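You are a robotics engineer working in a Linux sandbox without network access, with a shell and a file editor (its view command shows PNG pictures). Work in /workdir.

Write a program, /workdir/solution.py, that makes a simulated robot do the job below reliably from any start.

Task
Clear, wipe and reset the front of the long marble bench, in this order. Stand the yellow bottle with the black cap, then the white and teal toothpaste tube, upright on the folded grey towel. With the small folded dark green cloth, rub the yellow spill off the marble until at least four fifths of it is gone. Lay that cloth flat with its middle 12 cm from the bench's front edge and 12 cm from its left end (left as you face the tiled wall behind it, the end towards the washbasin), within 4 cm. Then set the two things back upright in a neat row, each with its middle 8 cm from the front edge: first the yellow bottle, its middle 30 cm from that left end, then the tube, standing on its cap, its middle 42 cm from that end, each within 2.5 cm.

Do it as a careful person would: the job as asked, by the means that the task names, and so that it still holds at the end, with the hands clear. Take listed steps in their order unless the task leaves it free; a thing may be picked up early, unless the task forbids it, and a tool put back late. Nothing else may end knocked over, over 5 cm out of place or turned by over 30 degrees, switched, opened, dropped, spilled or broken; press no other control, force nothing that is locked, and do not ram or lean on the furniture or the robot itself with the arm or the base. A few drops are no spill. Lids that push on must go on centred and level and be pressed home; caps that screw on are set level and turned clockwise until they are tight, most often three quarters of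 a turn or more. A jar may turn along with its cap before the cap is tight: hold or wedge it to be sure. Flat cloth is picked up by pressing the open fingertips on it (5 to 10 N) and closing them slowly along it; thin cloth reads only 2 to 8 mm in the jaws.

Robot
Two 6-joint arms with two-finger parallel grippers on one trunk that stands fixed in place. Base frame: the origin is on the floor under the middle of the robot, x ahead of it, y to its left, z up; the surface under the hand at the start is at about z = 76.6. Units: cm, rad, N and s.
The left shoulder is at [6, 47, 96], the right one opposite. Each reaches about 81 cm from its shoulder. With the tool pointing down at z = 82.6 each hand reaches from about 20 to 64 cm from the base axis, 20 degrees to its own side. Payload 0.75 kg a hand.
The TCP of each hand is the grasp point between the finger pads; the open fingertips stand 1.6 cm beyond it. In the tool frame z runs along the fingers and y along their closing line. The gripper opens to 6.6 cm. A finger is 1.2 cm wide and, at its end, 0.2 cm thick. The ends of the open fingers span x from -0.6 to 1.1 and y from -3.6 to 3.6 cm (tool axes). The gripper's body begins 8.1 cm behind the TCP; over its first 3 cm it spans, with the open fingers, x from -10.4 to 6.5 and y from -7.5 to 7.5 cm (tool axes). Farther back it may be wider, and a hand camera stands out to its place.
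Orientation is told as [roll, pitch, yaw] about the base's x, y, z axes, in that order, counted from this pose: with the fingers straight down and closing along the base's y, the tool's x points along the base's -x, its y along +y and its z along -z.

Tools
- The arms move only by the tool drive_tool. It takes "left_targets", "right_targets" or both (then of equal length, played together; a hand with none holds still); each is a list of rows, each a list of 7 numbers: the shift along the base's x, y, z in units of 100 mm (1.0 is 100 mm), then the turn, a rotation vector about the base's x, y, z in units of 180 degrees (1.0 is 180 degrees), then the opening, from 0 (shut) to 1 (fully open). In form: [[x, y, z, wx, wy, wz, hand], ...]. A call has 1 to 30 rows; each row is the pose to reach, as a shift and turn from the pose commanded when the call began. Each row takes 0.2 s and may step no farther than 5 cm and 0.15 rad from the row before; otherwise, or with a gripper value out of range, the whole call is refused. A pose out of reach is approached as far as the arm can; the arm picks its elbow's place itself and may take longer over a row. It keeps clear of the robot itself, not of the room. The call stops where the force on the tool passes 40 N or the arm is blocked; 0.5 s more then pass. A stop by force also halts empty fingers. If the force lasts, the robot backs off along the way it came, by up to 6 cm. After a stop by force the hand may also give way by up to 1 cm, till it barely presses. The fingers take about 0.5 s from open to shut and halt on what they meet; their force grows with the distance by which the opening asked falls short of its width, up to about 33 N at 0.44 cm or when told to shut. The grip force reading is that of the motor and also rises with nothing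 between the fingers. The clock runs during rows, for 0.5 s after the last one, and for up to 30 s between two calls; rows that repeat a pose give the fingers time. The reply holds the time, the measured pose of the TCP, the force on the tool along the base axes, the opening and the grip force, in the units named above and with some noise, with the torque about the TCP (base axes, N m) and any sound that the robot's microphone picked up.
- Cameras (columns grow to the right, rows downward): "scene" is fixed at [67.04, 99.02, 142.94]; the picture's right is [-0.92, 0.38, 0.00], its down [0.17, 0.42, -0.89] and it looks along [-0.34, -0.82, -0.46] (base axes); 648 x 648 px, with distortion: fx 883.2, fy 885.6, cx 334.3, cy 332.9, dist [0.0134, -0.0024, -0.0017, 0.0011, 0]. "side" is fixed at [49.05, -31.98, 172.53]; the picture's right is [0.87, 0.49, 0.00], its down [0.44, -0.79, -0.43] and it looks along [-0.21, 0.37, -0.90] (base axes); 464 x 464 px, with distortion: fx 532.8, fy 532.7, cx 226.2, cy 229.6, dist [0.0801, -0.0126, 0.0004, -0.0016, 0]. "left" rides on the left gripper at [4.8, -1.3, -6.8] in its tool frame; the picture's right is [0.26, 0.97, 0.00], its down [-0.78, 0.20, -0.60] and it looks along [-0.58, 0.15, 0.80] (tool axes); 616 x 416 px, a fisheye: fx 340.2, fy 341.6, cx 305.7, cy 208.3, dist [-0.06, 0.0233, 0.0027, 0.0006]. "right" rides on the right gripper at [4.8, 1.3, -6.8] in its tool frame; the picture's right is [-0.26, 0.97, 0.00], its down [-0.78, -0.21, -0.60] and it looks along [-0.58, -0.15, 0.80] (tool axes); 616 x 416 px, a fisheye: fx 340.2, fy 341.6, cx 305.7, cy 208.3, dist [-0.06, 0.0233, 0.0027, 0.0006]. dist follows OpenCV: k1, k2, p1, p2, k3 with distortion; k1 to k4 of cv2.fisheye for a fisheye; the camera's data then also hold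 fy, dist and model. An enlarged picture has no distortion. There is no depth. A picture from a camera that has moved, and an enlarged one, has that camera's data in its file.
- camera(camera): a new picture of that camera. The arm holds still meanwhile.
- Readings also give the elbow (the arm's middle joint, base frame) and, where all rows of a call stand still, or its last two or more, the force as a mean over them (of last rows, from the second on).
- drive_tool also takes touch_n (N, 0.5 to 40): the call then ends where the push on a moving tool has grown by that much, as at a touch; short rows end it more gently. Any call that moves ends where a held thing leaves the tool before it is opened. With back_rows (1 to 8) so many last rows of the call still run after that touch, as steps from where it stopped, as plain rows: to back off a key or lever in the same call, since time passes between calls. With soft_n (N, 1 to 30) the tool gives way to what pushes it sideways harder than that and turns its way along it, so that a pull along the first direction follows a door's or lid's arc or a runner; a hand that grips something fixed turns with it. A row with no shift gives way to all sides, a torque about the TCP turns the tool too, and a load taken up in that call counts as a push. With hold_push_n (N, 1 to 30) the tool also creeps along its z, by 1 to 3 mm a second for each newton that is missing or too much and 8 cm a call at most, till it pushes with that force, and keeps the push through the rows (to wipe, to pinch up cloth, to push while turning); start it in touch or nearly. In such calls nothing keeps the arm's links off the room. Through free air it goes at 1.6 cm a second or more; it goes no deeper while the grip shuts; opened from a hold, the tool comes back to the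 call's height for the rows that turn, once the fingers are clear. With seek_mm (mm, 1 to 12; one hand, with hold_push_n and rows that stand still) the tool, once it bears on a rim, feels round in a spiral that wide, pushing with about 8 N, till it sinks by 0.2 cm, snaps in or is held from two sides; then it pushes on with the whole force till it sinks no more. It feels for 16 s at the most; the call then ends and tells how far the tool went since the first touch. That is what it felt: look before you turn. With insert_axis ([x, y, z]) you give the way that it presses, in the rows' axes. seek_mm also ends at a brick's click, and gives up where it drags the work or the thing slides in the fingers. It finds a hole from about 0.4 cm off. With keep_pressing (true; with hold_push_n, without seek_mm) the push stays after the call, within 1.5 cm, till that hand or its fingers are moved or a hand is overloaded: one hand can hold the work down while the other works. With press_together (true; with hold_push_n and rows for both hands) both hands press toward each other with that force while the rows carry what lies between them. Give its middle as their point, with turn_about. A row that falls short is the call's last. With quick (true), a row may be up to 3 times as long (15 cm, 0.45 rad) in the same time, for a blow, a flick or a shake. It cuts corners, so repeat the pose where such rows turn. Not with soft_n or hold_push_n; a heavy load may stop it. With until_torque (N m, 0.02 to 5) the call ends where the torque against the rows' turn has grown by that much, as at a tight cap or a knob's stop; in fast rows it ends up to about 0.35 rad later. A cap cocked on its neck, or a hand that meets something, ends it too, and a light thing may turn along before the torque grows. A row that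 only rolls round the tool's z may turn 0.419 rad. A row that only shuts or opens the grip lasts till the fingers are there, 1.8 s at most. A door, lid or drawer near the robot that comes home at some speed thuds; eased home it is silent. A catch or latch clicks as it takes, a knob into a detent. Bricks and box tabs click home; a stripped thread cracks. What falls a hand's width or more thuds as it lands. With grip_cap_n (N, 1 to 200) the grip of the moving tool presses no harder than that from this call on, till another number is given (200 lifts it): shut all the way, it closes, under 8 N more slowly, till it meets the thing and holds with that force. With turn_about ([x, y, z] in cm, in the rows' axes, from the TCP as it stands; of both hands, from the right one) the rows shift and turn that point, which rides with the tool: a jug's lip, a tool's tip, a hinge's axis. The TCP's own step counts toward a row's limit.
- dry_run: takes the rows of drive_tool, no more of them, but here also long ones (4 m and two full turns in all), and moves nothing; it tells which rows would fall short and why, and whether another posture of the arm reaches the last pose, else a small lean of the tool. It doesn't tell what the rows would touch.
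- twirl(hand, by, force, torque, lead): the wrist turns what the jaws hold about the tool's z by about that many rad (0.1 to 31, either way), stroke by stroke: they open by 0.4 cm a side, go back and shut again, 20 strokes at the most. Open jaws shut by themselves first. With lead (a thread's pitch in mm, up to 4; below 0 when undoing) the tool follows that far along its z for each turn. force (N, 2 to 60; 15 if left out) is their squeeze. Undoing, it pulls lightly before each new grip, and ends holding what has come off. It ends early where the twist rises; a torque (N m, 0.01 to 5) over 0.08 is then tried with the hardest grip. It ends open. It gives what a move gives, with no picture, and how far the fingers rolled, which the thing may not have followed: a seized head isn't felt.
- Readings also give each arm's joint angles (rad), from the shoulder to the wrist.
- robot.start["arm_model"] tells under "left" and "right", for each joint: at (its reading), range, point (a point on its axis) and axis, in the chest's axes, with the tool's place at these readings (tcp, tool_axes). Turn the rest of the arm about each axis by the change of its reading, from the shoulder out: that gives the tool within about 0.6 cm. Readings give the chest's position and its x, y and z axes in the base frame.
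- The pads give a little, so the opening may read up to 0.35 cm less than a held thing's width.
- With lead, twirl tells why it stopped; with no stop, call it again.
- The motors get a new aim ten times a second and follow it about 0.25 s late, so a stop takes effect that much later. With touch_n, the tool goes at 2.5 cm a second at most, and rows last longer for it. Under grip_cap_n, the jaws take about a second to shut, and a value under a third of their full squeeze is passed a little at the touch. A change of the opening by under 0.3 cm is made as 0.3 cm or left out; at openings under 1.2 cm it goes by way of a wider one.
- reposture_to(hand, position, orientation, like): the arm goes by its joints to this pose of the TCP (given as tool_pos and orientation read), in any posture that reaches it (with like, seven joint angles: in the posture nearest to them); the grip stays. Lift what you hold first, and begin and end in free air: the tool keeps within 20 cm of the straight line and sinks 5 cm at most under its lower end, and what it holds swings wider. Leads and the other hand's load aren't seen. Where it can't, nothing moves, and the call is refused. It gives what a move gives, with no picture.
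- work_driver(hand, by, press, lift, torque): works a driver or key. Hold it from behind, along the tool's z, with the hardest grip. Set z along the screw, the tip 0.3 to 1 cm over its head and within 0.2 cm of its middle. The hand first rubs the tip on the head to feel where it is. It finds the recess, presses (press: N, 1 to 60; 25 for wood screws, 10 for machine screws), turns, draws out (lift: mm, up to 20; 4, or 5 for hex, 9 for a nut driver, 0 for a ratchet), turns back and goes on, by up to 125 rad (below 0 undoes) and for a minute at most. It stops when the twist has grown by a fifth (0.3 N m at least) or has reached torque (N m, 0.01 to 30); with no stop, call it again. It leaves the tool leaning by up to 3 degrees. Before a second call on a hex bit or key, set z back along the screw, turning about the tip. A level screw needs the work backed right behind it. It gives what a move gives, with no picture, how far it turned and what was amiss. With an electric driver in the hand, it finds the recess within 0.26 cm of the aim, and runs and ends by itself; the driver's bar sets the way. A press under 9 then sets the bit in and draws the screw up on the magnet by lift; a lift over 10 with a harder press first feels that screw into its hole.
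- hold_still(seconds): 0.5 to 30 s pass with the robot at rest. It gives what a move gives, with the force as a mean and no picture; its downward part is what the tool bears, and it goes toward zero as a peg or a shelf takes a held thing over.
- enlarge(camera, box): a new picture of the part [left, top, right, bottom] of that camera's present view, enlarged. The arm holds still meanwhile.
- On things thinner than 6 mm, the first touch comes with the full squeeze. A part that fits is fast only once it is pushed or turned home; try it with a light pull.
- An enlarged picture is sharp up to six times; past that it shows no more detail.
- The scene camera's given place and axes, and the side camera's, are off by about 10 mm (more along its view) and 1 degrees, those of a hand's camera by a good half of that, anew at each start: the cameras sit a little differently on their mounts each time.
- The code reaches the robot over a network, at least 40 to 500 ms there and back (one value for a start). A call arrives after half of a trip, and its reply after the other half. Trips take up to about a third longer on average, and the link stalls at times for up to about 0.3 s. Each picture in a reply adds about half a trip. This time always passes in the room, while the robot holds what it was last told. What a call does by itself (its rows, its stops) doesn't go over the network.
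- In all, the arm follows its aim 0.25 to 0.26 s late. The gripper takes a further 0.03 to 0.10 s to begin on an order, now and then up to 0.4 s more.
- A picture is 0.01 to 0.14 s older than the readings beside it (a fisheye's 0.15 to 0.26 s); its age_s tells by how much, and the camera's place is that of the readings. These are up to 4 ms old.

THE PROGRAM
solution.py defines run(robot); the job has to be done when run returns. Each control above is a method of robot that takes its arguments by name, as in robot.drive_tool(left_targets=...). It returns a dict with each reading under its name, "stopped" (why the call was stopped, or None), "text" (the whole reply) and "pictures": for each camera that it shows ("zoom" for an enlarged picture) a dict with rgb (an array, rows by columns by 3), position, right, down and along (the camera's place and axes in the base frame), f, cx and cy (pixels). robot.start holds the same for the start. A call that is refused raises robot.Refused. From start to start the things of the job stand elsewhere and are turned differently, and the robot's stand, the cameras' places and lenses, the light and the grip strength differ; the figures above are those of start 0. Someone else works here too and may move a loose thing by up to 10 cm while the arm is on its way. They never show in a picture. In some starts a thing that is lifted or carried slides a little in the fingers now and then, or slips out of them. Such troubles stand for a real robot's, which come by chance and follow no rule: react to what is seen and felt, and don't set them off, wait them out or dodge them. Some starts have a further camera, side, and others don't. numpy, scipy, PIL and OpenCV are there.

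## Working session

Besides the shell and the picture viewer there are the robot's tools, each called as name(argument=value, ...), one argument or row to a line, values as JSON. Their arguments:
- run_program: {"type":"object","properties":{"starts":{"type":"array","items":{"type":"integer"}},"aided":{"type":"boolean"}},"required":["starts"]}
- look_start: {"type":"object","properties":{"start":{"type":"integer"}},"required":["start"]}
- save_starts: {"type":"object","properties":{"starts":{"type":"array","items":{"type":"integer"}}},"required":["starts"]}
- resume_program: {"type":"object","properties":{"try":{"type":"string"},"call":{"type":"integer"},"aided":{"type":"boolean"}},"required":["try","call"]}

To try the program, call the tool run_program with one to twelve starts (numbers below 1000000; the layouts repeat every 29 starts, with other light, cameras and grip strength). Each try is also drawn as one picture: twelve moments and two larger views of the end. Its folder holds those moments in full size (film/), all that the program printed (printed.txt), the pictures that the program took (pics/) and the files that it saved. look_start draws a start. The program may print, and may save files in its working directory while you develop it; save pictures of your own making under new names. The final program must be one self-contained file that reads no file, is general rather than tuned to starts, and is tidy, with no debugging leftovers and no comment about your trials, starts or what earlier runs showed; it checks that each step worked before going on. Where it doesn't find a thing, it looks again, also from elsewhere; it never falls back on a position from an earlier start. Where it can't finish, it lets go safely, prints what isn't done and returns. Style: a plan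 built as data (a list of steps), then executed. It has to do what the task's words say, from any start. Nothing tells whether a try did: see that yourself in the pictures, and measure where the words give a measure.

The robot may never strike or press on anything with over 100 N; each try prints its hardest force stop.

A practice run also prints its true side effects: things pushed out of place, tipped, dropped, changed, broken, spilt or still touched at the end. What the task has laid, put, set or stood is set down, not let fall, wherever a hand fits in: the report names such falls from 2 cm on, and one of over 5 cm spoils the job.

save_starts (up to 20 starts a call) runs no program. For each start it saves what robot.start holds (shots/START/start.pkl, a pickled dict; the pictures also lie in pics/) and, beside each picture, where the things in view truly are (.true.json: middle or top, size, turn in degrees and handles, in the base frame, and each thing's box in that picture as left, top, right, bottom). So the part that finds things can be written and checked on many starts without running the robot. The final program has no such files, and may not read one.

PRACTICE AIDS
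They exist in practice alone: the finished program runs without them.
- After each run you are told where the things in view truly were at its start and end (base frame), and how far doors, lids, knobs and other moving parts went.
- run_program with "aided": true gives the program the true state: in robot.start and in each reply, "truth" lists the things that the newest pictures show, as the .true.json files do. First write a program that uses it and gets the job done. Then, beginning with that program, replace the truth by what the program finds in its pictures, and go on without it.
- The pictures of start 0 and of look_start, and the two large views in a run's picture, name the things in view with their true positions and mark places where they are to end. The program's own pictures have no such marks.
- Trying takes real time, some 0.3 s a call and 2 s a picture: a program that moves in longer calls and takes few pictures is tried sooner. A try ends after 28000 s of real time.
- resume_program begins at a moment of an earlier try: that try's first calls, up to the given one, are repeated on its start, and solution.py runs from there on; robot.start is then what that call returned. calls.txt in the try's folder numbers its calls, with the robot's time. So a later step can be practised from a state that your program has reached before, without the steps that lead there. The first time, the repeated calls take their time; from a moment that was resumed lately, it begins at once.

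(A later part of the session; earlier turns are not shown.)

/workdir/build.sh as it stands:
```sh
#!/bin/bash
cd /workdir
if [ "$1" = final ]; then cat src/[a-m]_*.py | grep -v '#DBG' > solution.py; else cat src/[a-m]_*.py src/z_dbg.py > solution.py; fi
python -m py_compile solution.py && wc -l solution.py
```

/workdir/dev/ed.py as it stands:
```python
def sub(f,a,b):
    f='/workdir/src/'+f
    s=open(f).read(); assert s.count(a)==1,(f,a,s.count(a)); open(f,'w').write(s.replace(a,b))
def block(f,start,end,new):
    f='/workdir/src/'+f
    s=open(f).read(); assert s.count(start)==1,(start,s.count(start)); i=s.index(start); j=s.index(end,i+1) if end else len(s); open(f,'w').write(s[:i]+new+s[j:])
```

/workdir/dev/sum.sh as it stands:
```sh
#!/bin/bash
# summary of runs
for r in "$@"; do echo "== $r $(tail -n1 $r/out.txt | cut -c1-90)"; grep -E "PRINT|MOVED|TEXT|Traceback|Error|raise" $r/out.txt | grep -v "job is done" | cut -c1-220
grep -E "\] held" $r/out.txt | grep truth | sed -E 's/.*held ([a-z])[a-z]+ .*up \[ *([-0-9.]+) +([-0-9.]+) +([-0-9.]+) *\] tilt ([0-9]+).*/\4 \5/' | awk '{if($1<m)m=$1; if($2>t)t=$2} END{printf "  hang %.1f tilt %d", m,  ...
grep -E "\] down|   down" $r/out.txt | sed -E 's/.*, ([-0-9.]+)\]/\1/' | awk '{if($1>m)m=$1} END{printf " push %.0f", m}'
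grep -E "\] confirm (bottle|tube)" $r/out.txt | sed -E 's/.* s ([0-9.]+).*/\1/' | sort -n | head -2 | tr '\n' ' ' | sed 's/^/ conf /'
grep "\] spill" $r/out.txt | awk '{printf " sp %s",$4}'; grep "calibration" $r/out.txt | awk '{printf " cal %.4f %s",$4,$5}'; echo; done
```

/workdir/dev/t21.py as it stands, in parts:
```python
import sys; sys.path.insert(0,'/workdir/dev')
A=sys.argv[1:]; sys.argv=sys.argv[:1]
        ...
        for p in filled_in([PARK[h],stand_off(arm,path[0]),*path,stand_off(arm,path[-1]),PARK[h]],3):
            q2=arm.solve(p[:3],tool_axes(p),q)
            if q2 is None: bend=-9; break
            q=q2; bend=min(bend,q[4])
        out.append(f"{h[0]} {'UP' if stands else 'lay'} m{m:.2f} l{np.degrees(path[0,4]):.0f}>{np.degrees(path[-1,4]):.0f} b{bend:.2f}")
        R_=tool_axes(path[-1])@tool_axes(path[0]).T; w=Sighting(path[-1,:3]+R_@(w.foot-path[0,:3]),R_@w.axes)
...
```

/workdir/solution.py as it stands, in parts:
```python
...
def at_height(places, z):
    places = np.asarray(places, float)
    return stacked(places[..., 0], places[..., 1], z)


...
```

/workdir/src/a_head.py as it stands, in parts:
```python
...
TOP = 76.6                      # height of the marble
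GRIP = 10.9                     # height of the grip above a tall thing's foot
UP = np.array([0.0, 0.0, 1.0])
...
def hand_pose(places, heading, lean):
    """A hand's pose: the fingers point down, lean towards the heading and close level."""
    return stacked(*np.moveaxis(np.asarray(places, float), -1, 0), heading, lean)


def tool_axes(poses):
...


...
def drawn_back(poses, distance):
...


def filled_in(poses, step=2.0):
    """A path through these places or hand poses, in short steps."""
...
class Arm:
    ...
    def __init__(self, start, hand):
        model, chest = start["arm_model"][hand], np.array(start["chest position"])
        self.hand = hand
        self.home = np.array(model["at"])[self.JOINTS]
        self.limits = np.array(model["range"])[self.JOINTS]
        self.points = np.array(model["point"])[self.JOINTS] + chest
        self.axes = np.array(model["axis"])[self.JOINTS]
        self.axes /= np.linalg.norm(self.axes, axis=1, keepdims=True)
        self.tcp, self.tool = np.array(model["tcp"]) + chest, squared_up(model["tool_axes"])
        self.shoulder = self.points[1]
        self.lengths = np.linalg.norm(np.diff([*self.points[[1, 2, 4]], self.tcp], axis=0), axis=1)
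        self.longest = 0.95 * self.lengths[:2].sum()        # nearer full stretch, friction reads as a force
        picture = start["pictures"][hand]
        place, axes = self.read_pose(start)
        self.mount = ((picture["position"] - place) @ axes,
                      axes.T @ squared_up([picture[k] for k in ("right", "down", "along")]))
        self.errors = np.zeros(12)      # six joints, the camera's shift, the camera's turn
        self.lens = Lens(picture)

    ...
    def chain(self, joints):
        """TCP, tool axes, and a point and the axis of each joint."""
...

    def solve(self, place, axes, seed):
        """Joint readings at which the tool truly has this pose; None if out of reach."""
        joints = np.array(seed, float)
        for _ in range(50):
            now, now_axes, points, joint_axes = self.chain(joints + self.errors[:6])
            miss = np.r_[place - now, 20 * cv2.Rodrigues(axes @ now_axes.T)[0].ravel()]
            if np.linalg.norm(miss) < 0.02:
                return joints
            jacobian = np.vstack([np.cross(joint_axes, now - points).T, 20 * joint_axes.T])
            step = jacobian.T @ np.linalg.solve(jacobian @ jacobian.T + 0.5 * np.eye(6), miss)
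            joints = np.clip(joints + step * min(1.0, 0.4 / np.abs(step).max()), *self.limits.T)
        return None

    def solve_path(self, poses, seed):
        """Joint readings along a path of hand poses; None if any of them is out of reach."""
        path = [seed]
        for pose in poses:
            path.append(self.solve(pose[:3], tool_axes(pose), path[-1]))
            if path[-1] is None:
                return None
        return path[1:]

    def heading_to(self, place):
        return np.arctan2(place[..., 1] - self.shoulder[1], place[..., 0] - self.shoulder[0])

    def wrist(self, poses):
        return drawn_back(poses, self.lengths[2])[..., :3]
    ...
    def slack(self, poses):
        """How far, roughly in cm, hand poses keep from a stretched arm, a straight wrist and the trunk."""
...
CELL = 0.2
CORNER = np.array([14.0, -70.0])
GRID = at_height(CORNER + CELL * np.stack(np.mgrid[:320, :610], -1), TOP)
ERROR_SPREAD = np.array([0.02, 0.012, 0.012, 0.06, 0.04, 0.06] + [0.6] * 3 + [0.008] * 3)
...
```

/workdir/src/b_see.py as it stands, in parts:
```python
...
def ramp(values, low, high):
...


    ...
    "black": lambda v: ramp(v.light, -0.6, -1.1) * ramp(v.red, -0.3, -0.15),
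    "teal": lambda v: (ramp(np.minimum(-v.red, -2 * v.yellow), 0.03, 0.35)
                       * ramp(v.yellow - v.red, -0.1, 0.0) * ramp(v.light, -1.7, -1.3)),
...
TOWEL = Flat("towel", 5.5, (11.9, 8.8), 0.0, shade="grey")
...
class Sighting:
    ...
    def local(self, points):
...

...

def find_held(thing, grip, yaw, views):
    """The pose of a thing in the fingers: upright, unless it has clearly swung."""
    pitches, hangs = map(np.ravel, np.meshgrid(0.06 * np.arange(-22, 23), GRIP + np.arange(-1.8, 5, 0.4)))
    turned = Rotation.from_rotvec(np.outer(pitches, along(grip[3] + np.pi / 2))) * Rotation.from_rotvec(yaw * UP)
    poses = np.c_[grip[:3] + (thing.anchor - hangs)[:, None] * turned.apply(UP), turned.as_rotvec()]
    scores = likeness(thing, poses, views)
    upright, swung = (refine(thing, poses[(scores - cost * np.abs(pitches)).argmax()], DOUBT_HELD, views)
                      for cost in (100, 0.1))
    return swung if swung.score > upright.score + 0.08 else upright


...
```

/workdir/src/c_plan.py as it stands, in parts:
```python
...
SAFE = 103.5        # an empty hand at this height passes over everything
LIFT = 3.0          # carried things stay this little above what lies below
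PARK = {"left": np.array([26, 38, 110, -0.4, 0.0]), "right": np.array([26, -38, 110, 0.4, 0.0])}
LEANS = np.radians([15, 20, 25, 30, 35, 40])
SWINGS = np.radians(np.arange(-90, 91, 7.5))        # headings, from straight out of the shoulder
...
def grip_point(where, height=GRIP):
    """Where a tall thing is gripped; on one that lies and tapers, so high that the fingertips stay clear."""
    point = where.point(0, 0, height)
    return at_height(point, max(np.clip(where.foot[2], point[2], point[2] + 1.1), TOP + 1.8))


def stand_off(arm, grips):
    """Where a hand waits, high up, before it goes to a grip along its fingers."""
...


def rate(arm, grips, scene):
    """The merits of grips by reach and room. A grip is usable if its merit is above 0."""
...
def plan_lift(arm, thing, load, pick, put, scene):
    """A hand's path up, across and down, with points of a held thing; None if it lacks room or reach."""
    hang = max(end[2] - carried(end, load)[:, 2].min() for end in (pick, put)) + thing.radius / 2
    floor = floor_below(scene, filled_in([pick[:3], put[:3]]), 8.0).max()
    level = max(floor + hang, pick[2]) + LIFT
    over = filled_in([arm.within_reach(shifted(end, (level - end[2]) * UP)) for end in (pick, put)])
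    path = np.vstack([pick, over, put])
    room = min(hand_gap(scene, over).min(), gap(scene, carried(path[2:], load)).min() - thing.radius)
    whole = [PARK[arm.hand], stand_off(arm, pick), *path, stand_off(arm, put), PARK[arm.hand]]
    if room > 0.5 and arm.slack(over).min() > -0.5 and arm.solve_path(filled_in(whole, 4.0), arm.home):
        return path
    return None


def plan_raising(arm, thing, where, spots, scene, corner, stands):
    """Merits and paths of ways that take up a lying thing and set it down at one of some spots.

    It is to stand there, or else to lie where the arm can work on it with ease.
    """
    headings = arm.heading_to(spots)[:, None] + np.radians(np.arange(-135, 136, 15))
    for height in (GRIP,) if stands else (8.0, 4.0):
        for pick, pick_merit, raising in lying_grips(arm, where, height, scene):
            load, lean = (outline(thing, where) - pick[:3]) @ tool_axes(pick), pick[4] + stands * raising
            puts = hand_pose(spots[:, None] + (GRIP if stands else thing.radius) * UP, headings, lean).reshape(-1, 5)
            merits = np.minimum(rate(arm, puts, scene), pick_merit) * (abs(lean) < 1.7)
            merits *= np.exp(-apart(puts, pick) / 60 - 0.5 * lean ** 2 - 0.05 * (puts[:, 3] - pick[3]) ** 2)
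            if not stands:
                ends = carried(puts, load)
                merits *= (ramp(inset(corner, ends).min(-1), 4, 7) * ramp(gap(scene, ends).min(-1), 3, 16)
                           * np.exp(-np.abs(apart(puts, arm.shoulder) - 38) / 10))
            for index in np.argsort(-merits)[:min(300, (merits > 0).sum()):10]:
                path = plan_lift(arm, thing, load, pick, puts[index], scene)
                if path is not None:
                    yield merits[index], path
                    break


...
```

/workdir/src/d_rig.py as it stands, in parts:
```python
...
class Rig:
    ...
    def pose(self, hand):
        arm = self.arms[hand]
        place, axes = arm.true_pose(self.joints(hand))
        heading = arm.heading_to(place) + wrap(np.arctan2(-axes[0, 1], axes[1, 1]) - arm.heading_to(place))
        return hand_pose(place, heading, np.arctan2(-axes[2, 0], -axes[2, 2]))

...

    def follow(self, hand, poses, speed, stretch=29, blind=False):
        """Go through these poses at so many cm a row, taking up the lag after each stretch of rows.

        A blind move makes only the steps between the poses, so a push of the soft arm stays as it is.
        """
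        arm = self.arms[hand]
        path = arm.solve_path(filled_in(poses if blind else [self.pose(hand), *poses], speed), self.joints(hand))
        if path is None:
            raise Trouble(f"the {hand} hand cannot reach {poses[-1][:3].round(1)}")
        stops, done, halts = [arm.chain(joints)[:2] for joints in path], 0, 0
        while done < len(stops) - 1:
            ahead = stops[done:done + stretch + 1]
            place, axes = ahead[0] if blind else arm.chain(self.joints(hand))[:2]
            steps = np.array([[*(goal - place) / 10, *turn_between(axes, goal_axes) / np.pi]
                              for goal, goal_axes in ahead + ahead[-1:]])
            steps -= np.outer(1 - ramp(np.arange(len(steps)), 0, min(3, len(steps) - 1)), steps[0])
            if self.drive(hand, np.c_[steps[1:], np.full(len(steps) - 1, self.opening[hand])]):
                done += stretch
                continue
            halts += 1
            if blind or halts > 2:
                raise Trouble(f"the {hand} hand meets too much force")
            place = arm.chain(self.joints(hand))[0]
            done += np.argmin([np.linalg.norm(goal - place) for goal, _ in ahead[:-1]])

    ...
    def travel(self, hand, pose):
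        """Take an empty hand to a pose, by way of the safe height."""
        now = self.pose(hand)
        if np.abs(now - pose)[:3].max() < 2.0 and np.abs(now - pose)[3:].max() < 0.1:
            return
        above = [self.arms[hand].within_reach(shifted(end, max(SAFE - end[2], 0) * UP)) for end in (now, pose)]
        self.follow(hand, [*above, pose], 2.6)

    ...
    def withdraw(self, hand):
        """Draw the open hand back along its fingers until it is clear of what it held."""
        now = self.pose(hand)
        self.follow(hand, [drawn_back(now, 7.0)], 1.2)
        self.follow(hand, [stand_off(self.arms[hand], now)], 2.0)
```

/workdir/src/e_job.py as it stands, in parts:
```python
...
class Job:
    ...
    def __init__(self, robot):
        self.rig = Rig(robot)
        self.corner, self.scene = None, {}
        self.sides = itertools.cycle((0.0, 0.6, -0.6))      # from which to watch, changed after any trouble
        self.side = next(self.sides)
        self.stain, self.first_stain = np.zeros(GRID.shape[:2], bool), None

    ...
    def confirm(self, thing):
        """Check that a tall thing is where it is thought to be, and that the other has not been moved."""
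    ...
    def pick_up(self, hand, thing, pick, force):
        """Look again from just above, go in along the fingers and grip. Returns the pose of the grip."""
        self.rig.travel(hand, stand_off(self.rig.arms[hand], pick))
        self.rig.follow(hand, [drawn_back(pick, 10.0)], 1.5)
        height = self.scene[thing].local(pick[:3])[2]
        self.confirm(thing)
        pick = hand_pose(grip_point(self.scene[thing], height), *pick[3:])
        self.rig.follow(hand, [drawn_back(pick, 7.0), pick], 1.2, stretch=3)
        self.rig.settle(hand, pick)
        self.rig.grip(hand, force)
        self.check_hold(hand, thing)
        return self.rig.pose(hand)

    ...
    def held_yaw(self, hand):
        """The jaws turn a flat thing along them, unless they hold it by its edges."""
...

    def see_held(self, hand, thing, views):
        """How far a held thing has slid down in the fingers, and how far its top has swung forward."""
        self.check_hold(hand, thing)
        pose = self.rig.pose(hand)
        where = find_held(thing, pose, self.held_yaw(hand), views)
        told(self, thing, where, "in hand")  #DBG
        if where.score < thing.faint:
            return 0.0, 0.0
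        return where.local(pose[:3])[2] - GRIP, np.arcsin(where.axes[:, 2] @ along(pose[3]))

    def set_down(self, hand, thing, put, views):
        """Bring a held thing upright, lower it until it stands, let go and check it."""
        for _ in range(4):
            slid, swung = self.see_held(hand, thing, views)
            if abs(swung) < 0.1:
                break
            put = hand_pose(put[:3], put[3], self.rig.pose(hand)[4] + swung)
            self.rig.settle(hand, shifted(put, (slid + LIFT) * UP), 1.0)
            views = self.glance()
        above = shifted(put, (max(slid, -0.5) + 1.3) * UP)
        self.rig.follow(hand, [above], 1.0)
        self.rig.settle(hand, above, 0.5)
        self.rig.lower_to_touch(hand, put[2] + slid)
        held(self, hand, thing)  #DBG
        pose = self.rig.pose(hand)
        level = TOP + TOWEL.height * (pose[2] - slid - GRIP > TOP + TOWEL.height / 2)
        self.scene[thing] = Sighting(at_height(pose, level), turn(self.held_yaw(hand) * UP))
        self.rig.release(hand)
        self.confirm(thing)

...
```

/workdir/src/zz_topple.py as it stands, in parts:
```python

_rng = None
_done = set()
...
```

```bash
cd /workdir && cp -r src old/src_015 && cat > /tmp/e1.py <<'EOF'
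import sys; sys.path.insert(0,'/workdir/dev')
from ed import *
block('a_head.py','    def solve(self, place, axes, seed):','    def heading_to(','''    def solve(self, place, axes, seed):
        """Joint readings that bring the tool truly to this pose, or as near as they can, and the miss in cm."""
        joints, (low, high) = np.array(seed, float), self.limits.T
        for _ in range(50):
            now, now_axes, points, joint_axes = self.chain(joints + self.errors[:6])
            change = np.r_[place - now, 20 * cv2.Rodrigues(axes @ now_axes.T)[0].ravel()]
            miss = np.linalg.norm(change)
            if miss < 0.02:
                break
            jacobian = np.hstack([np.cross(joint_axes, now - points), 20 * joint_axes])
            jacobian *= np.where(jacobian @ change > 0, joints < high, joints > low)[:, None]
            step = np.linalg.solve(jacobian @ jacobian.T + (0.5 + 30 * miss) * np.eye(6), jacobian @ change)
            joints = np.clip(joints + step, low, high)
        return joints, miss

    def solve_path(self, poses, seed, leeway):
        """Joint readings along a path of hand poses; None if any is out of reach by more than the leeway."""
        path = []
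        for pose in poses:
            seed, miss = self.solve(pose[:3], tool_axes(pose), seed)
            if miss > leeway:
                return None
            path.append(seed)
        return path

''')
sub('a_head.py','self.limits = np.array(model["range"])[self.JOINTS]','self.limits = np.array(model["range"])[self.JOINTS] + [0.03, -0.03]')
sub('a_head.py','CORNER = np.array([14.0, -70.0])','CORNER = np.array([14.0, -82.0])')
sub('a_head.py','np.mgrid[:320, :610]','np.mgrid[:320, :670]')
sub('b_see.py','ramp(np.minimum(-v.red, -2 * v.yellow), 0.03, 0.35)','ramp(np.minimum(-v.red, -0.4 * v.red - 1.3 * v.yellow), 0.03, 0.35)')
sub('b_see.py','''def find_held(thing, grip, yaw, views):
    """The pose of a thing in the fingers: upright, unless it has clearly swung."""
    pitches, hangs = map(np.ravel, np.meshgrid(0.06 * np.arange(-22, 23), GRIP + np.arange(-1.8, 5, 0.4)))''',
'''def find_held(thing, grip, hang, yaw, views):
    """The pose of a thing that was gripped so far from its foot: upright, unless it has clearly swung."""
    pitches, hangs = map(np.ravel, np.meshgrid(0.06 * np.arange(-22, 23), hang + np.arange(-1.8, 5, 0.4)))''')
sub('c_plan.py','''    whole = [PARK[arm.hand], stand_off(arm, pick), *path, stand_off(arm, put), PARK[arm.hand]]
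    if room > 0.5 and arm.slack(over).min() > -0.5 and arm.solve_path(filled_in(whole, 4.0), arm.home):''',
'''    ways_out = [[drawn_back(end, 9.0), stand_off(arm, end), PARK[arm.hand]] for end in (pick, put)]
    whole = filled_in([*ways_out[0][::-1], *path, *ways_out[1]], 4.0)
    if room > 0.5 and arm.slack(over).min() > -0.5 and arm.solve_path(whole, arm.home, 0.3):''')
sub('c_plan.py','''    for height in (GRIP,) if stands else (8.0, 4.0):''','''    for height in (BALANCE, GRIP) if stands else (BALANCE, 4.0):''')
sub('c_plan.py','''            puts = hand_pose(spots[:, None] + (GRIP if stands else thing.radius) * UP, headings, lean).reshape(-1, 5)
            merits = np.minimum(rate(arm, puts, scene), pick_merit) * (abs(lean) < 1.7)
''','''            puts = hand_pose(spots[:, None] + (height if stands else thing.radius) * UP, headings, lean).reshape(-1, 5)
            merits = np.minimum(rate(arm, puts, scene), pick_merit) * (abs(lean) < 1.7) / (1 + abs(height - BALANCE))
''')
sub('c_plan.py','''LIFT = 3.0          # carried things stay this little above what lies below
''','''LIFT = 3.0          # carried things stay this little above what lies below
BALANCE = 7.5       # a lying thing does not swing if it is gripped this far from its foot
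''')
sub('d_rig.py','def follow(self, hand, poses, speed, stretch=29, blind=False):','def follow(self, hand, poses, speed, stretch=29, leeway=2.5, blind=False):')
sub('d_rig.py','''        arm = self.arms[hand]
        path = arm.solve_path(filled_in(poses if blind else [self.pose(hand), *poses], speed), self.joints(hand))
''','''        arm, poses = self.arms[hand], filled_in(poses if blind else [self.pose(hand), *poses], speed)
        path = arm.solve_path(poses, self.joints(hand), leeway)
''')
sub('d_rig.py','self.follow(hand, [*above, pose], 2.6)','self.follow(hand, [*above, pose], 2.6, leeway=np.inf)')
sub('d_rig.py','''        self.follow(hand, [drawn_back(now, 7.0)], 1.2)
        self.follow(hand, [stand_off(self.arms[hand], now)], 2.0)''','''        self.follow(hand, [drawn_back(now, 7.0)], 1.2, leeway=np.inf)
        self.follow(hand, [stand_off(self.arms[hand], now)], 2.0, leeway=np.inf)''')
sub('e_job.py','''        self.corner, self.scene = None, {}
''','''        self.corner, self.scene = None, {}
        self.hang = GRIP                                    # how far from its foot the last thing was gripped
''')
sub('e_job.py','''        height = self.scene[thing].local(pick[:3])[2]
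        self.confirm(thing)
        pick = hand_pose(grip_point(self.scene[thing], height), *pick[3:])''','''        self.hang = self.scene[thing].local(pick[:3])[2]
        self.confirm(thing)
        pick = hand_pose(grip_point(self.scene[thing], self.hang), *pick[3:])''')
sub('e_job.py','find_held(thing, pose, self.held_yaw(hand), views)','find_held(thing, pose, self.hang, self.held_yaw(hand), views)')
sub('e_job.py','where.local(pose[:3])[2] - GRIP,','where.local(pose[:3])[2] - self.hang,')
sub('e_job.py','(pose[2] - slid - GRIP > TOP + TOWEL.height / 2)','(pose[2] - slid - self.hang > TOP + TOWEL.height / 2)')
EOF
python /tmp/e1.py && ./build.sh && sed -i 's/q2=arm.solve(p\[:3\],tool_axes(p),q)/q2,ms=arm.solve(p[:3],tool_axes(p),q); q2=None if ms>0.5 else q2/' dev/t21.py && sed -i "s/{'UP' if stands else 'lay'} m/{'UP' if stands else 'lay'} h{w.local(path[0,:3])[2]:.0f} m/" dev/t21.py && grep -n "solve" dev/t13.py
(python dev/t21.py 1 30 > /tmp/t21.txt 2>&1 &  for r in 15 17 25 16; do python dev/sets.py runs/015_start$r > /tmp/after_$r.txt 2>&1; done; wait; cat /tmp/after_*.txt | tr '|' '\n' | grep -oE "t[L0-9]* e.*" | cut -d' ' -f1-4 | tr '\n' '|'; echo; cat /tmp/t21.txt)
```

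```text
1508 solution.py
21:        q=arm.solve(p[:3],tool_axes(p),q); assert q is not None,p; bend=min(bend,q[4]); elb=min(elb,q[2])
t e0.2,0.0 t0 s0.66|t e0.2,0.0 t0 s0.60|t e0.1,0.0 t0 s0.63|tL e0.5,-0.2 t4 s0.54|tL e0.4,0.0 t-2 s0.56|tL e0.7,0.2 t-1 s0.41|t e0.5,0.0 t0 s0.48|t e0.4,0.0 t0 s0.59|t e0.4,0.0 t0 s0.59|t e0.4,0.0 t0 s0.59|t e0.4,0.0 t0 s0.58|tL e0.4,0.2 t1 s0.68|tL e0.4,0.2 t1 s0.76|t e0.3,0.0 t0 s0.66|t e0.3,0.0 t0 s0.55|t e0.2,0.0 t0 s0.68|tL e0.2,0.2 t1 s0.60|tL e0.3,0.2 t1 s0.70|tL e0.3,0.2 t1 s0.62|tL e0.3,0.2 t2 s0.78|tL e0.2,0.0 t0 s0.28|tL e0.2,0.1 t3 s0.61|t e0.3,0.0 t0 s0.27|t e0.3,0.0 t0 s0.46|t e0.6,0.0 t0 s0.53|t e0.6,0.0 t0 s0.51|t e0.4,0.0 t0 s0.66|tL e1.0,0.8 t-7 s0.39|tL e0.8,0.5 t-3 s0.40|tL e0.7,0.3 t1 s0.48|tL e0.8,0.2 t2 s0.64|
b T [ 11. -63.] -108 r UP h7 m0.33 l-15>75 b0.95 tilt0 1s
t  [ 15. -19.] -152 l UP h8 m0.45 l-15>75 b1.09 tilt0 1s
b  [ 11. -47.] -179 NONE 0s
t  [ 12. -26.] 73 l UP h8 m0.45 l-15>75 b0.97 tilt0 3s
b  [ 14. -22.] -32 l UP h11 m0.14 l15>-75 b0.54 tilt0 0s
t  [ 22. -19.] -170 l UP h8 m0.29 l-15>75 b1.02 tilt0 1s
b  [  5. -42.] 100 r UP h11 m0.05 l-30>60 b0.63 tilt0 0s
b  [  8. -48.] 156 r UP h7 m0.05 l-30>60 b1.14 tilt0 3s
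t  [  4. -42.] 80 r UP h11 m0.04 l15>-75 b0.44 tilt0 2s
b  [  7. -36.] -160 l lay h8 m0.09 l-15>-15 b0.80 l UP h8 m0.87 l-30>60 b1.07 tilt0 4s
t  [  4. -43.] 62 l UP h8 m0.29 l-15>75 b1.07 tilt0 2s
b  [  8. -49.] -2 r UP h11 m0.02 l-0>90 b0.93 tilt0 0s
t  [ 12. -30.] -153 l UP h8 m0.33 l-30>60 b1.19 tilt0 2s
b  [  4. -28.] -26 l UP h7 m0.42 l-30>60 b0.35 tilt0 1s
t  [ 15. -25.] -158 l UP h8 m0.42 l-15>75 b1.04 tilt0 1s
b  [  9. -21.] -91 l UP h8 m0.76 l-30>60 b0.50 tilt0 1s
t  [  7. -32.] -175 l UP h7 m0.36 l-15>75 b1.03 tilt0 2s
b  [ 16. -49.] 149 NONE 0s
t  [ 11. -22.] 41 l UP h8 m0.52 l-30>60 b0.90 tilt0 2s
b  [ 10. -30.] -17 l UP h11 m0.16 l-15>75 b0.66 tilt0 0s
t  [  8. -23.] -62 l UP h11 m0.09 l15>-75 b0.41 tilt0 0s
b  [ 12. -29.] -36 NONE 0s
t  [  8. -33.] -45 l UP h8 m0.23 l30>-60 b0.28 tilt0 1s
b  [ 12. -54.] -7 NONE 0s
t  [ 10. -33.] 160 l UP h8 m0.33 l-30>60 b0.54 tilt0 2s
b  [  5. -35.] 41 l UP h8 m0.10 l-15>75 b1.01 tilt0 1s
t  [  8. -39.] 82 r UP h11 m0.03 l15>-75 b0.72 tilt0 1s
b  [ 10. -47.] 174 NONE 0s
```

```bash
cd /workdir && grep -hE "(found|confirm) tube" runs/01[3-5]_*/out.txt | grep -vE "tilt [0-9]$" | sed -E 's/.*\] (found|confirm) tube (\[[^]]*\]) yaw ([-0-9]+) tilt ([0-9]+) s ([0-9.]+) .*err (\[.*\]) yaw ([-0-9.]+) tilt ([0-9]+)/\4 \8/' | sort | uniq -c | tr '\n' ';'; grep -lE "tube.*tilt 8[0-9]$" runs/01[3-5]_*/out.txt; grep -hE "found tube.*tilt 8[0-9]$" runs/01[3-5]_*/out.txt | cut -c1-170 | head
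```

```text
      1 100 96;      1 100 97;      1 102 96;      2 79 97;      2 80 97;      2 86 92;      1 86 97;      1 88 86;      2 88 96;      5 89 86;      1 89 96;      1 90 86;      5 90 96;      3 91 86;      1 91 96;      1 91 97;      1 92 96;      3 93 92;      1 94 92;      1 94 97;      3 95 96;      2 95 97;      7 96 96;      1 96 97;      1 97 96;      1 97 97;      8 98 96;      8 98 97;      6 99 96;runs/014_start17/out.txt
[456 916s] found tube [ 49.66 -22.19  78.52] yaw -71 tilt 90 s 0.51 | truth@456 err [-9.94 -2.07 -0.43] yaw 59.0 tilt 86
[475 970s] found tube [ 43.09 -23.59  78.5 ] yaw 96 tilt 89 s 0.54 | truth@475 err [-0.5   0.01 -0.27] yaw 59.0 tilt 86
[488 994s] found tube [ 49.7 -22.2  78.5] yaw -71 tilt 91 s 0.51 | truth@488 err [-9.91 -2.06 -0.48] yaw 59.0 tilt 86
[519 1067s] found tube [ 43.04 -23.57  78.53] yaw 95 tilt 89 s 0.54 | truth@519 err [-0.55 -0.   -0.27] yaw 59.0 tilt 86
[538 1106s] found tube [ 49.7  -22.24  78.55] yaw -72 tilt 91 s 0.50 | truth@538 err [-9.94 -2.01 -0.46] yaw 59.0 tilt 86
[557 1162s] found tube [ 43.14 -23.61  78.49] yaw 95 tilt 88 s 0.53 | truth@557 err [-0.45 -0.07 -0.19] yaw 59.0 tilt 86
[570 1186s] found tube [ 49.6  -21.99  78.52] yaw -66 tilt 91 s 0.51 | truth@570 err [-9.77 -2.49 -0.48] yaw 59.0 tilt 86
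[601 1259s] found tube [ 42.98 -23.55  78.53] yaw 94 tilt 89 s 0.54 | truth@601 err [-0.59 -0.13 -0.23] yaw 59.0 tilt 86
[614 1283s] found tube [ 42.98 -23.73  78.46] yaw 98 tilt 89 s 0.54 | truth@614 err [-0.64  0.18 -0.34] yaw 59.0 tilt 86
[633 1336s] found tube [ 42.98 -23.55  78.53] yaw 94 tilt 89 s 0.54 | truth@633 err [-0.59 -0.15 -0.25] yaw 59.0 tilt 86
```

```bash
cd /workdir && cat > /tmp/e2.py <<'EOF'
import sys; sys.path.insert(0,'/workdir/dev')
from ed import *
sub('c_plan.py','''    """Where a tall thing is gripped; on one that lies and tapers, so high that the fingertips stay clear."""
    point = where.point(0, 0, height)
    return at_height(point, max(np.clip(where.foot[2], point[2], point[2] + 1.1), TOP + 1.8))''','''    """Where a tall thing is gripped: on its axis, if the fingertips then stay clear of the marble."""
    point = where.point(0, 0, height)
    return at_height(point, max(point[2], TOP + 1.8))''')
EOF
python /tmp/e2.py && sed -i 's/q=arm.solve(p\[:3\],tool_axes(p),q); assert q is not None,p/q,ms=arm.solve(p[:3],tool_axes(p),q); assert ms<0.1,p/' dev/t13.py && ./build.sh && time python dev/t13.py | tail -8 | cut -c1-200; cat src/zz_topple.py >> solution.py
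```

```text
1508 solution.py
0 5 3s 245 ; 1 5 2s 245 ; 2 5 2s 245 ; 3 5 1s 245 ; 4 5 2s 245 ; 5 5 2s 245 ; 6 4 1s 245 ; 7 5 2s 245 ; 8 5 3s 245 ; 9 5 2s 245 ; 10 4 1s 245 ; 11 5 3s 245 ; 12 5 3s 245 ; 13 5 2s 245 ; 14 5 3s 245 ; 
23 5 3s 245 ; 24 5 2s 245 ; 25 5 2s 245 ; 26 5 1s 245 ; 27 5 2s 245 ; 28 5 4s 245 ; 
real	1m1.078s
user	1m0.643s
sys	0m0.514s
```

run_program(
  starts=[16,24,21,15,17,25],
  aided=true,
)

```text
start 16: the program ran to its end; ended at 585 s after 347 calls; force stops 0; side effects: folded cloth was laid on the spill, not wiped over it; picture: runs/016_start16/film.png
truly, at the start (base frame, cm): hand wash bottle middle [38.0, 17.0, 85.0], turned 0.0 degrees; folded hand towel middle [33.6, -29.6, 79.3], turned -64.0 degrees; toothpaste tube middle [38.6, -1.7, 84.8], turned 68.0 degrees; folded cleaning cloth middle [50.6, 4.0, 77.6], turned 78.0 degrees; front of the bench top [36.0, -30.0, 76.6], turned 0.0 degrees; bottle cap middle [38.0, 17.0, 93.0], turned 0.0 degrees; lid middle [60.0, -24.0, 81.4], turned -90.0 degrees; bar of soap middle [58.0, 28.0, 79.0], turned -90.0 degrees
truly, at the end (base frame, cm): hand wash bottle middle [35.5, -33.5, 90.5], turned 159.0 degrees; folded hand towel middle [33.6, -29.6, 79.3], turned -64.0 degrees; toothpaste tube middle [31.1, -24.1, 90.4], turned -176.0 degrees; folded cleaning cloth middle [51.1, 4.5, 77.6], turned 73.0 degrees; front of the bench top [36.0, -30.0, 76.6], turned 0.0 degrees; bottle cap middle [35.5, -33.5, 98.5], turned 159.0 degrees
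truly, parts that move: top centre drawer slides from 0 (shut) to 420 (open) mm: 0 at the start, 0 to 0 on the way, 0 at the end; top left drawer slides from 0 (shut) to 420 (open) mm: 0 at the start, 0 to 0 on the way, 0 at the end; soap pump slides from 0 (shut) to 13 (open) mm: -0 at the start, -0 to -0 on the way, -0 at the end; spray bottle trigger turns from 0 (shut) to 20 (open) degrees: -0 at the start, -0 to -0 on the way, -0 at the end
Trying to stand the bottle on the towel: toppled for the test.
Trying to stand the tube on the towel: toppled for the test.
The job is done.

start 24: the program ran to its end; ended at 561 s after 319 calls; force stops 0; side effects: folded cloth was laid on the spill, not wiped over it; picture: runs/016_start24/film.png
truly, at the start (base frame, cm): hand wash bottle middle [36.9, 18.9, 85.0], turned 156.0 degrees; folded hand towel middle [36.5, -29.8, 79.3], turned 168.0 degrees; toothpaste tube middle [36.2, -1.4, 84.8], turned 104.0 degrees; folded cleaning cloth middle [51.6, -1.8, 77.6], turned 92.0 degrees; front of the bench top [36.0, -30.0, 76.6], turned 0.0 degrees; bottle cap middle [36.9, 18.9, 93.0], turned 156.0 degrees; lid middle [60.0, -24.0, 81.4], turned -90.0 degrees; bar of soap middle [58.0, 28.0, 79.0], turned -90.0 degrees; face cream jar middle [60.0, -24.0, 79.1], turned -90.0 degrees; soap dish middle [58.0, 28.0, 77.8], turned -90.0 degrees; top left drawer middle [45.1, 13.4, 62.8], slid to 0.0 (shut 0.0, open 42.0); lid of the wax tin middle [64.0, 0.0, 77.0], turned 0.0 degrees; rinsing beaker middle [70.0, 12.0, 81.0], turned 0.0 degrees; open tin of marble wax middle [67.5, 22.5, 78.1], turned -90.0 degrees
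truly, at the end (base frame, cm): hand wash bottle middle [41.0, -31.5, 90.5], turned -37.0 degrees; folded hand towel middle [36.5, -29.8, 79.3], turned 168.0 degrees; toothpaste tube middle [30.5, -28.7, 90.4], turned -164.0 degrees; folded cleaning cloth middle [51.6, -1.8, 77.6], turned 92.0 degrees; bottle cap middle [41.0, -31.5, 98.5], turned -37.0 degrees
truly, parts that move: top left drawer slides from 0 (shut) to 420 (open) mm: 0 at the start, 0 to 0 on the way, 0 at the end; top centre drawer slides from 0 (shut) to 420 (open) mm: 0 at the start, 0 to 0 on the way, 0 at the end; soap pump slides from 0 (shut) to 13 (open) mm: -0 at the start, -0 to -0 on the way, -0 at the end; spray bottle trigger turns from 0 (shut) to 20 (open) degrees: -0 at the start, -0 to -0 on the way, -0 at the end
Trying to stand the bottle on the towel: toppled for the test.
Trying to stand the tube on the towel: toppled for the test.
The job is done.

start 21: the program ran to its end; ended at 694 s after 394 calls; force stops 0; side effects: folded cloth was laid on the spill, not wiped over it; picture: runs/016_start21/film.png
truly, at the start (base frame, cm): hand wash bottle middle [39.7, 18.9, 85.0], turned -21.0 degrees; folded hand towel middle [34.6, -32.6, 79.3], turned -118.0 degrees; toothpaste tube middle [38.1, -1.9, 84.8], turned -18.0 degrees; folded cleaning cloth middle [51.1, 5.0, 77.6], turned 98.0 degrees; front of the bench top [36.0, -30.0, 76.6], turned 0.0 degrees; bottle cap middle [39.7, 18.9, 93.0], turned -21.0 degrees; bar of soap middle [58.0, 28.0, 79.0], turned -90.0 degrees; soap dish middle [58.0, 28.0, 77.8], turned -90.0 degrees; top left drawer middle [45.1, 13.4, 62.8], slid to 0.0 (shut 0.0, open 42.0); lid of the wax tin middle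 [64.0, 0.0, 77.0], turned 0.0 degrees; rinsing beaker middle [70.0, 12.0, 81.0], turned 0.0 degrees; open tin of marble wax middle [67.5, 22.5, 78.1], turned -90.0 degrees; lid middle [60.0, -24.0, 81.4], turned -90.0 degrees
truly, at the end (base frame, cm): hand wash bottle middle [32.4, -36.9, 90.5], turned 88.0 degrees; folded hand towel middle [34.6, -32.6, 79.3], turned -118.0 degrees; toothpaste tube middle [37.6, -27.3, 90.4], turned 129.0 degrees; folded cleaning cloth middle [51.8, 6.5, 77.6], turned 96.0 degrees; bottle cap middle [32.4, -36.9, 98.5], turned 88.0 degrees
truly, parts that move: top left drawer slides from 0 (shut) to 420 (open) mm: 0 at the start, 0 to 0 on the way, 0 at the end; top centre drawer slides from 0 (shut) to 420 (open) mm: 0 at the start, 0 to 0 on the way, 0 at the end; soap pump slides from 0 (shut) to 13 (open) mm: -0 at the start, -0 to -0 on the way, -0 at the end; spray bottle trigger turns from 0 (shut) to 20 (open) degrees: -0 at the start, -0 to -0 on the way, -0 at the end; middle left drawer slides from 0 (shut) to 420 (open) mm: 0 at the start, 0 to 0 on the way, 0 at the end
Trying to stand the bottle on the towel: toppled for the test.
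Trying to stand the tube on the towel: toppled for the test.
The job is done.

start 15: the program ran to its end; ended at 753 s after 325 calls; force stops 0; side effects: folded cloth was laid on the spill, not wiped over it; picture: runs/016_start15/film.png
truly, at the start (base frame, cm): hand wash bottle middle [36.2, 22.9, 85.0], turned -111.0 degrees; folded hand towel middle [34.4, -28.0, 79.3], turned 61.0 degrees; toothpaste tube middle [36.0, 3.7, 84.8], turned 27.0 degrees; folded cleaning cloth middle [51.0, 4.0, 77.6], turned 0.0 degrees; front of the bench top [36.0, -25.0, 76.6], turned 0.0 degrees; bottle cap middle [36.2, 22.9, 93.0], turned -111.0 degrees; bar of soap middle [58.0, 33.0, 79.0], turned -90.0 degrees; soap dish middle [58.0, 33.0, 77.8], turned -90.0 degrees; lid middle [60.0, -19.0, 81.4], turned -90.0 degrees; face cream jar middle [60.0, -19.0, 79.1], turned -90.0 degrees
truly, at the end (base frame, cm): hand wash bottle middle [31.1, -32.3, 90.5], turned -168.0 degrees; folded hand towel middle [34.4, -28.0, 79.3], turned 61.0 degrees; toothpaste tube middle [36.6, -22.9, 90.4], turned -44.0 degrees; folded cleaning cloth middle [53.4, 3.4, 77.6], turned -2.0 degrees; front of the bench top [36.0, -25.0, 76.6], turned 0.0 degrees; bottle cap middle [31.1, -32.3, 98.5], turned -168.0 degrees
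truly, parts that move: top centre drawer slides from 0 (shut) to 420 (open) mm: 0 at the start, 0 to 0 on the way, 0 at the end; top left drawer slides from 0 (shut) to 420 (open) mm: 0 at the start, 0 to 0 on the way, 0 at the end; soap pump slides from 0 (shut) to 13 (open) mm: -0 at the start, -0 to -0 on the way, -0 at the end; spray bottle trigger turns from 0 (shut) to 20 (open) degrees: -0 at the start, -0 to -0 on the way, -0 at the end; middle left drawer slides from 0 (shut) to 420 (open) mm: 0 at the start, 0 to 0 on the way, 0 at the end; bench door turns from 0 (shut) to 100 (open) degrees: 0 at the start, 0 to 0 on the way, 0 at the end
Trying to stand the bottle on the towel: toppled for the test.
Trying to stand the bottle on the towel: toppled for the test.
Trying to stand the tube on the towel: the load slipped out of the right hand.
The job is done.

start 17: the program ran to its end; ended at 626 s after 308 calls; force stops 0; side effects: folded cloth was laid on the spill, not wiped over it; picture: runs/016_start17/film.png
truly, at the start (base frame, cm): hand wash bottle middle [41.4, 23.2, 85.0], turned -77.0 degrees; folded hand towel middle [41.6, -21.5, 79.3], turned 87.0 degrees; toothpaste tube middle [42.1, 2.0, 84.8], turned 38.0 degrees; folded cleaning cloth middle [56.0, 4.0, 77.6], turned 0.0 degrees; front of the bench top [41.0, -25.0, 76.6], turned 0.0 degrees; bottle cap middle [41.4, 23.2, 93.0], turned -77.0 degrees
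truly, at the end (base frame, cm): hand wash bottle middle [41.1, -27.2, 90.5], turned -134.0 degrees; folded hand towel middle [41.6, -21.5, 79.3], turned 87.0 degrees; toothpaste tube middle [41.3, -16.0, 90.4], turned 166.0 degrees; folded cleaning cloth middle [58.9, 3.3, 77.6], turned -3.0 degrees; bottle cap middle [41.1, -27.2, 98.5], turned -134.0 degrees
truly, parts that move: top centre drawer slides from 0 (shut) to 420 (open) mm: 0 at the start, 0 to 0 on the way, 0 at the end; top left drawer slides from 0 (shut) to 420 (open) mm: 0 at the start, 0 to 0 on the way, 0 at the end; middle left drawer slides from 0 (shut) to 420 (open) mm: 0 at the start, 0 to 0 on the way, 0 at the end; spray bottle trigger turns from 0 (shut) to 20 (open) degrees: -0 at the start, -0 to -0 on the way, -0 at the end
Trying to stand the bottle on the towel: toppled for the test.
Trying to stand the bottle on the towel: the load slipped out of the left hand.
Trying to stand the tube on the towel: the load slipped out of the left hand.
The job is done.

start 25: the program ran to its end; ended at 675 s after 313 calls; force stops 0; side effects: folded cloth was laid on the spill, not wiped over it; picture: runs/016_start25/film.png
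truly, at the start (base frame, cm): hand wash bottle middle [36.5, 23.8, 85.0], turned -131.0 degrees; folded hand towel middle [34.9, -23.5, 79.3], turned 11.0 degrees; toothpaste tube middle [38.0, 2.5, 84.8], turned -69.0 degrees; folded cleaning cloth middle [49.7, -1.2, 77.6], turned -91.0 degrees; front of the bench top [36.0, -25.0, 76.6], turned 0.0 degrees; bottle cap middle [36.5, 23.8, 93.0], turned -131.0 degrees; lid middle [60.0, -19.0, 81.4], turned -90.0 degrees; face cream jar middle [60.0, -19.0, 79.1], turned -90.0 degrees; lid of the wax tin middle [64.0, 5.0, 77.0], turned 0.0 degrees; bar of soap middle [58.0, 33.0, 79.0], turned -90.0 degrees; soap dish middle [58.0, 33.0, 77.8], turned -90.0 degrees
truly, at the end (base frame, cm): hand wash bottle middle [28.8, -24.3, 90.5], turned 166.0 degrees; folded hand towel middle [34.9, -23.5, 79.3], turned 11.0 degrees; toothpaste tube middle [39.8, -22.1, 90.4], turned -64.0 degrees; folded cleaning cloth middle [50.1, -1.2, 77.6], turned -92.0 degrees; bottle cap middle [28.8, -24.3, 98.5], turned 166.0 degrees; bar of soap middle [58.0, 33.0, 79.0], turned -90.0 degrees
truly, parts that move: top centre drawer slides from 0 (shut) to 420 (open) mm: 0 at the start, 0 to 0 on the way, 0 at the end; top left drawer slides from 0 (shut) to 420 (open) mm: 0 at the start, 0 to 0 on the way, 0 at the end; soap pump slides from 0 (shut) to 13 (open) mm: -0 at the start, -0 to -0 on the way, -0 at the end; spray bottle trigger turns from 0 (shut) to 20 (open) degrees: -0 at the start, -0 to -0 on the way, -0 at the end; middle left drawer slides from 0 (shut) to 420 (open) mm: 0 at the start, 0 to 0 on the way, 0 at the end
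Trying to stand the bottle on the towel: toppled for the test.
Trying to stand the tube on the towel: toppled for the test.
The job is done.
```

```bash
cd /workdir && dev/sum.sh runs/016_start15 runs/016_start17 runs/016_start21 | cut -c1-190
```

```text
== runs/016_start15 [325 753s] real 1464.7970209121704 cpu 93.848166745 MB 347
[57 153s]    MOVED hand wash bottle 56 [31.3, 15.9, 86.9] -> [38.1, 9.6, 79.0] tilt 90 hands [31.96, 15.31, 89.21] [19.88, -33.31, 105.85]
[57 153s]    MOVED folded cleaning cloth 56 [51.0, 4.0, 77.6] -> [53.5, 3.0, 77.6] tilt 0 hands [31.96, 15.31, 89.21] [19.88, -33.31, 105.85]
[57 153s]    TEXT ['heard: thud']
[59 158s] PRINT Trying to stand the bottle on the towel: toppled for the test.
[97 252s]    MOVED toothpaste tube 96 [45.5, -15.2, 88.5] -> [50.3, -9.1, 78.2] tilt 92 hands [19.07, 27.49, 105.7] [46.27, -14.4, 90.76]
[99 256s] PRINT Trying to stand the bottle on the towel: toppled for the test.
[132 342s] raise left True [36.49  8.64 78.95 -0.56 -0.26] [38.    5.   84.1  -2.23  1.31] 3 0.24071943521276326
[197 468s] raise right False [49.48 -9.2  79.12  0.74  0.26] [ 41.   -61.    78.4    0.67   0.26] 5 0.3929026674879307
[235 547s]    TEXT ['stopped in row 3 (right hand): the held thing left the tool; the commanded pose is now the measured one']
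[235 547s] PRINT Trying to stand the tube on the towel: the load slipped out of the right hand.
[237 551s]    MOVED toothpaste tube 236 [40.9, -59.7, 78.6] -> [40.2, -58.6, 77.7] tilt 96 hands [45.29, 17.14, 105.6] [40.04, -62.06, 84.23]
[261 616s] raise right True [ 39.15 -59.18  78.4    0.7   -0.52] [ 38.   -58.    84.1    0.72   1.18] 5 0.43713767056149444
  hang -2.8 tilt 96 push 17 conf 0.51 0.51  sp 127.4 cal 0.0029 3954
== runs/016_start17 [308 626s] real 1244.590449333191 cpu 89.223535993 MB 347
[57 138s]    MOVED hand wash bottle 56 [37.3, 15.6, 86.8] -> [42.7, 8.9, 79.0] tilt 90 hands [37.96, 14.58, 89.31] [21.31, -17.39, 105.42]
[57 138s]    MOVED folded cleaning cloth 56 [56.0, 4.0, 77.6] -> [58.9, 3.3, 77.6] tilt 0 hands [37.96, 14.58, 89.31] [21.31, -17.39, 105.42]
[57 138s]    MOVED lid of the wax tin 56 [69.0, 5.0, 77.0] -> [71.1, 4.8, 77.0] tilt 0 hands [37.96, 14.58, 89.31] [21.31, -17.39, 105.42]
[57 138s]    TEXT ['heard: thud']
[59 143s] PRINT Trying to stand the bottle on the towel: toppled for the test.
[92 218s]    TEXT ['stopped in row 3 (left hand): the held thing left the tool; the commanded pose is now the measured one']
[92 218s] PRINT Trying to stand the bottle on the towel: the load slipped out of the left hand.
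[149 334s] raise left True [41.52  9.14 78.96 -0.68 -0.26] [41.    5.   84.1  -2.19  1.31] 2 0.2478996014279766
[226 471s]    TEXT ['stopped in row 6 (left hand): the held thing left the tool; the commanded pose is now the measured one']
[226 471s] PRINT Trying to stand the tube on the towel: the load slipped out of the left hand.
  hang -2.6 tilt 90 push 14 conf 0.46 0.47  sp 150.8 cal 0.0030 3794
== runs/016_start21 [394 694s] real 1295.1786615848541 cpu 92.746420573 MB 345
[58 127s]    MOVED hand wash bottle 57 [31.0, 16.1, 88.1] -> [33.6, 8.0, 79.0] tilt 90 hands [31.93, 16.15, 90.29] [21.25, -12.48, 105.51]
[58 127s]    TEXT ['heard: thud']
[60 131s] PRINT Trying to stand the bottle on the towel: toppled for the test.
[83 178s] raise left False [30.49 10.24 78.87 -0.81  0.26] [35.   26.   79.   -0.1   0.26] 3 0.14591270018404215
[119 242s] raise left True [39.02 25.41 79.11 -0.12 -0.26] [38.   29.   84.1   1.06  1.31] 5 0.4118183979542826
[226 404s]    MOVED toothpaste tube 225 [36.7, -3.0, 86.8] -> [45.2, -3.4, 77.9] tilt 95 hands [17.31, 25.08, 105.11] [37.98, -3.14, 88.82]
[228 408s] PRINT Trying to stand the tube on the towel: toppled for the test.
[251 455s] raise left False [42.2  -2.15 78.41 -0.45  0.26] [38.   26.   78.4   0.2   0.26] 10 0.1222119997846796
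[294 533s] raise left True [41.53 26.33 78.4   0.22 -0.52] [38.   29.   84.1   0.53  1.21] 3 0.3101032431285285
  hang -3.4 tilt 96 push 17 conf 0.37 0.45  sp 177.2 cal 0.0030 3983
```

```bash
cd /workdir && ./build.sh
```

```text
1508 solution.py
```

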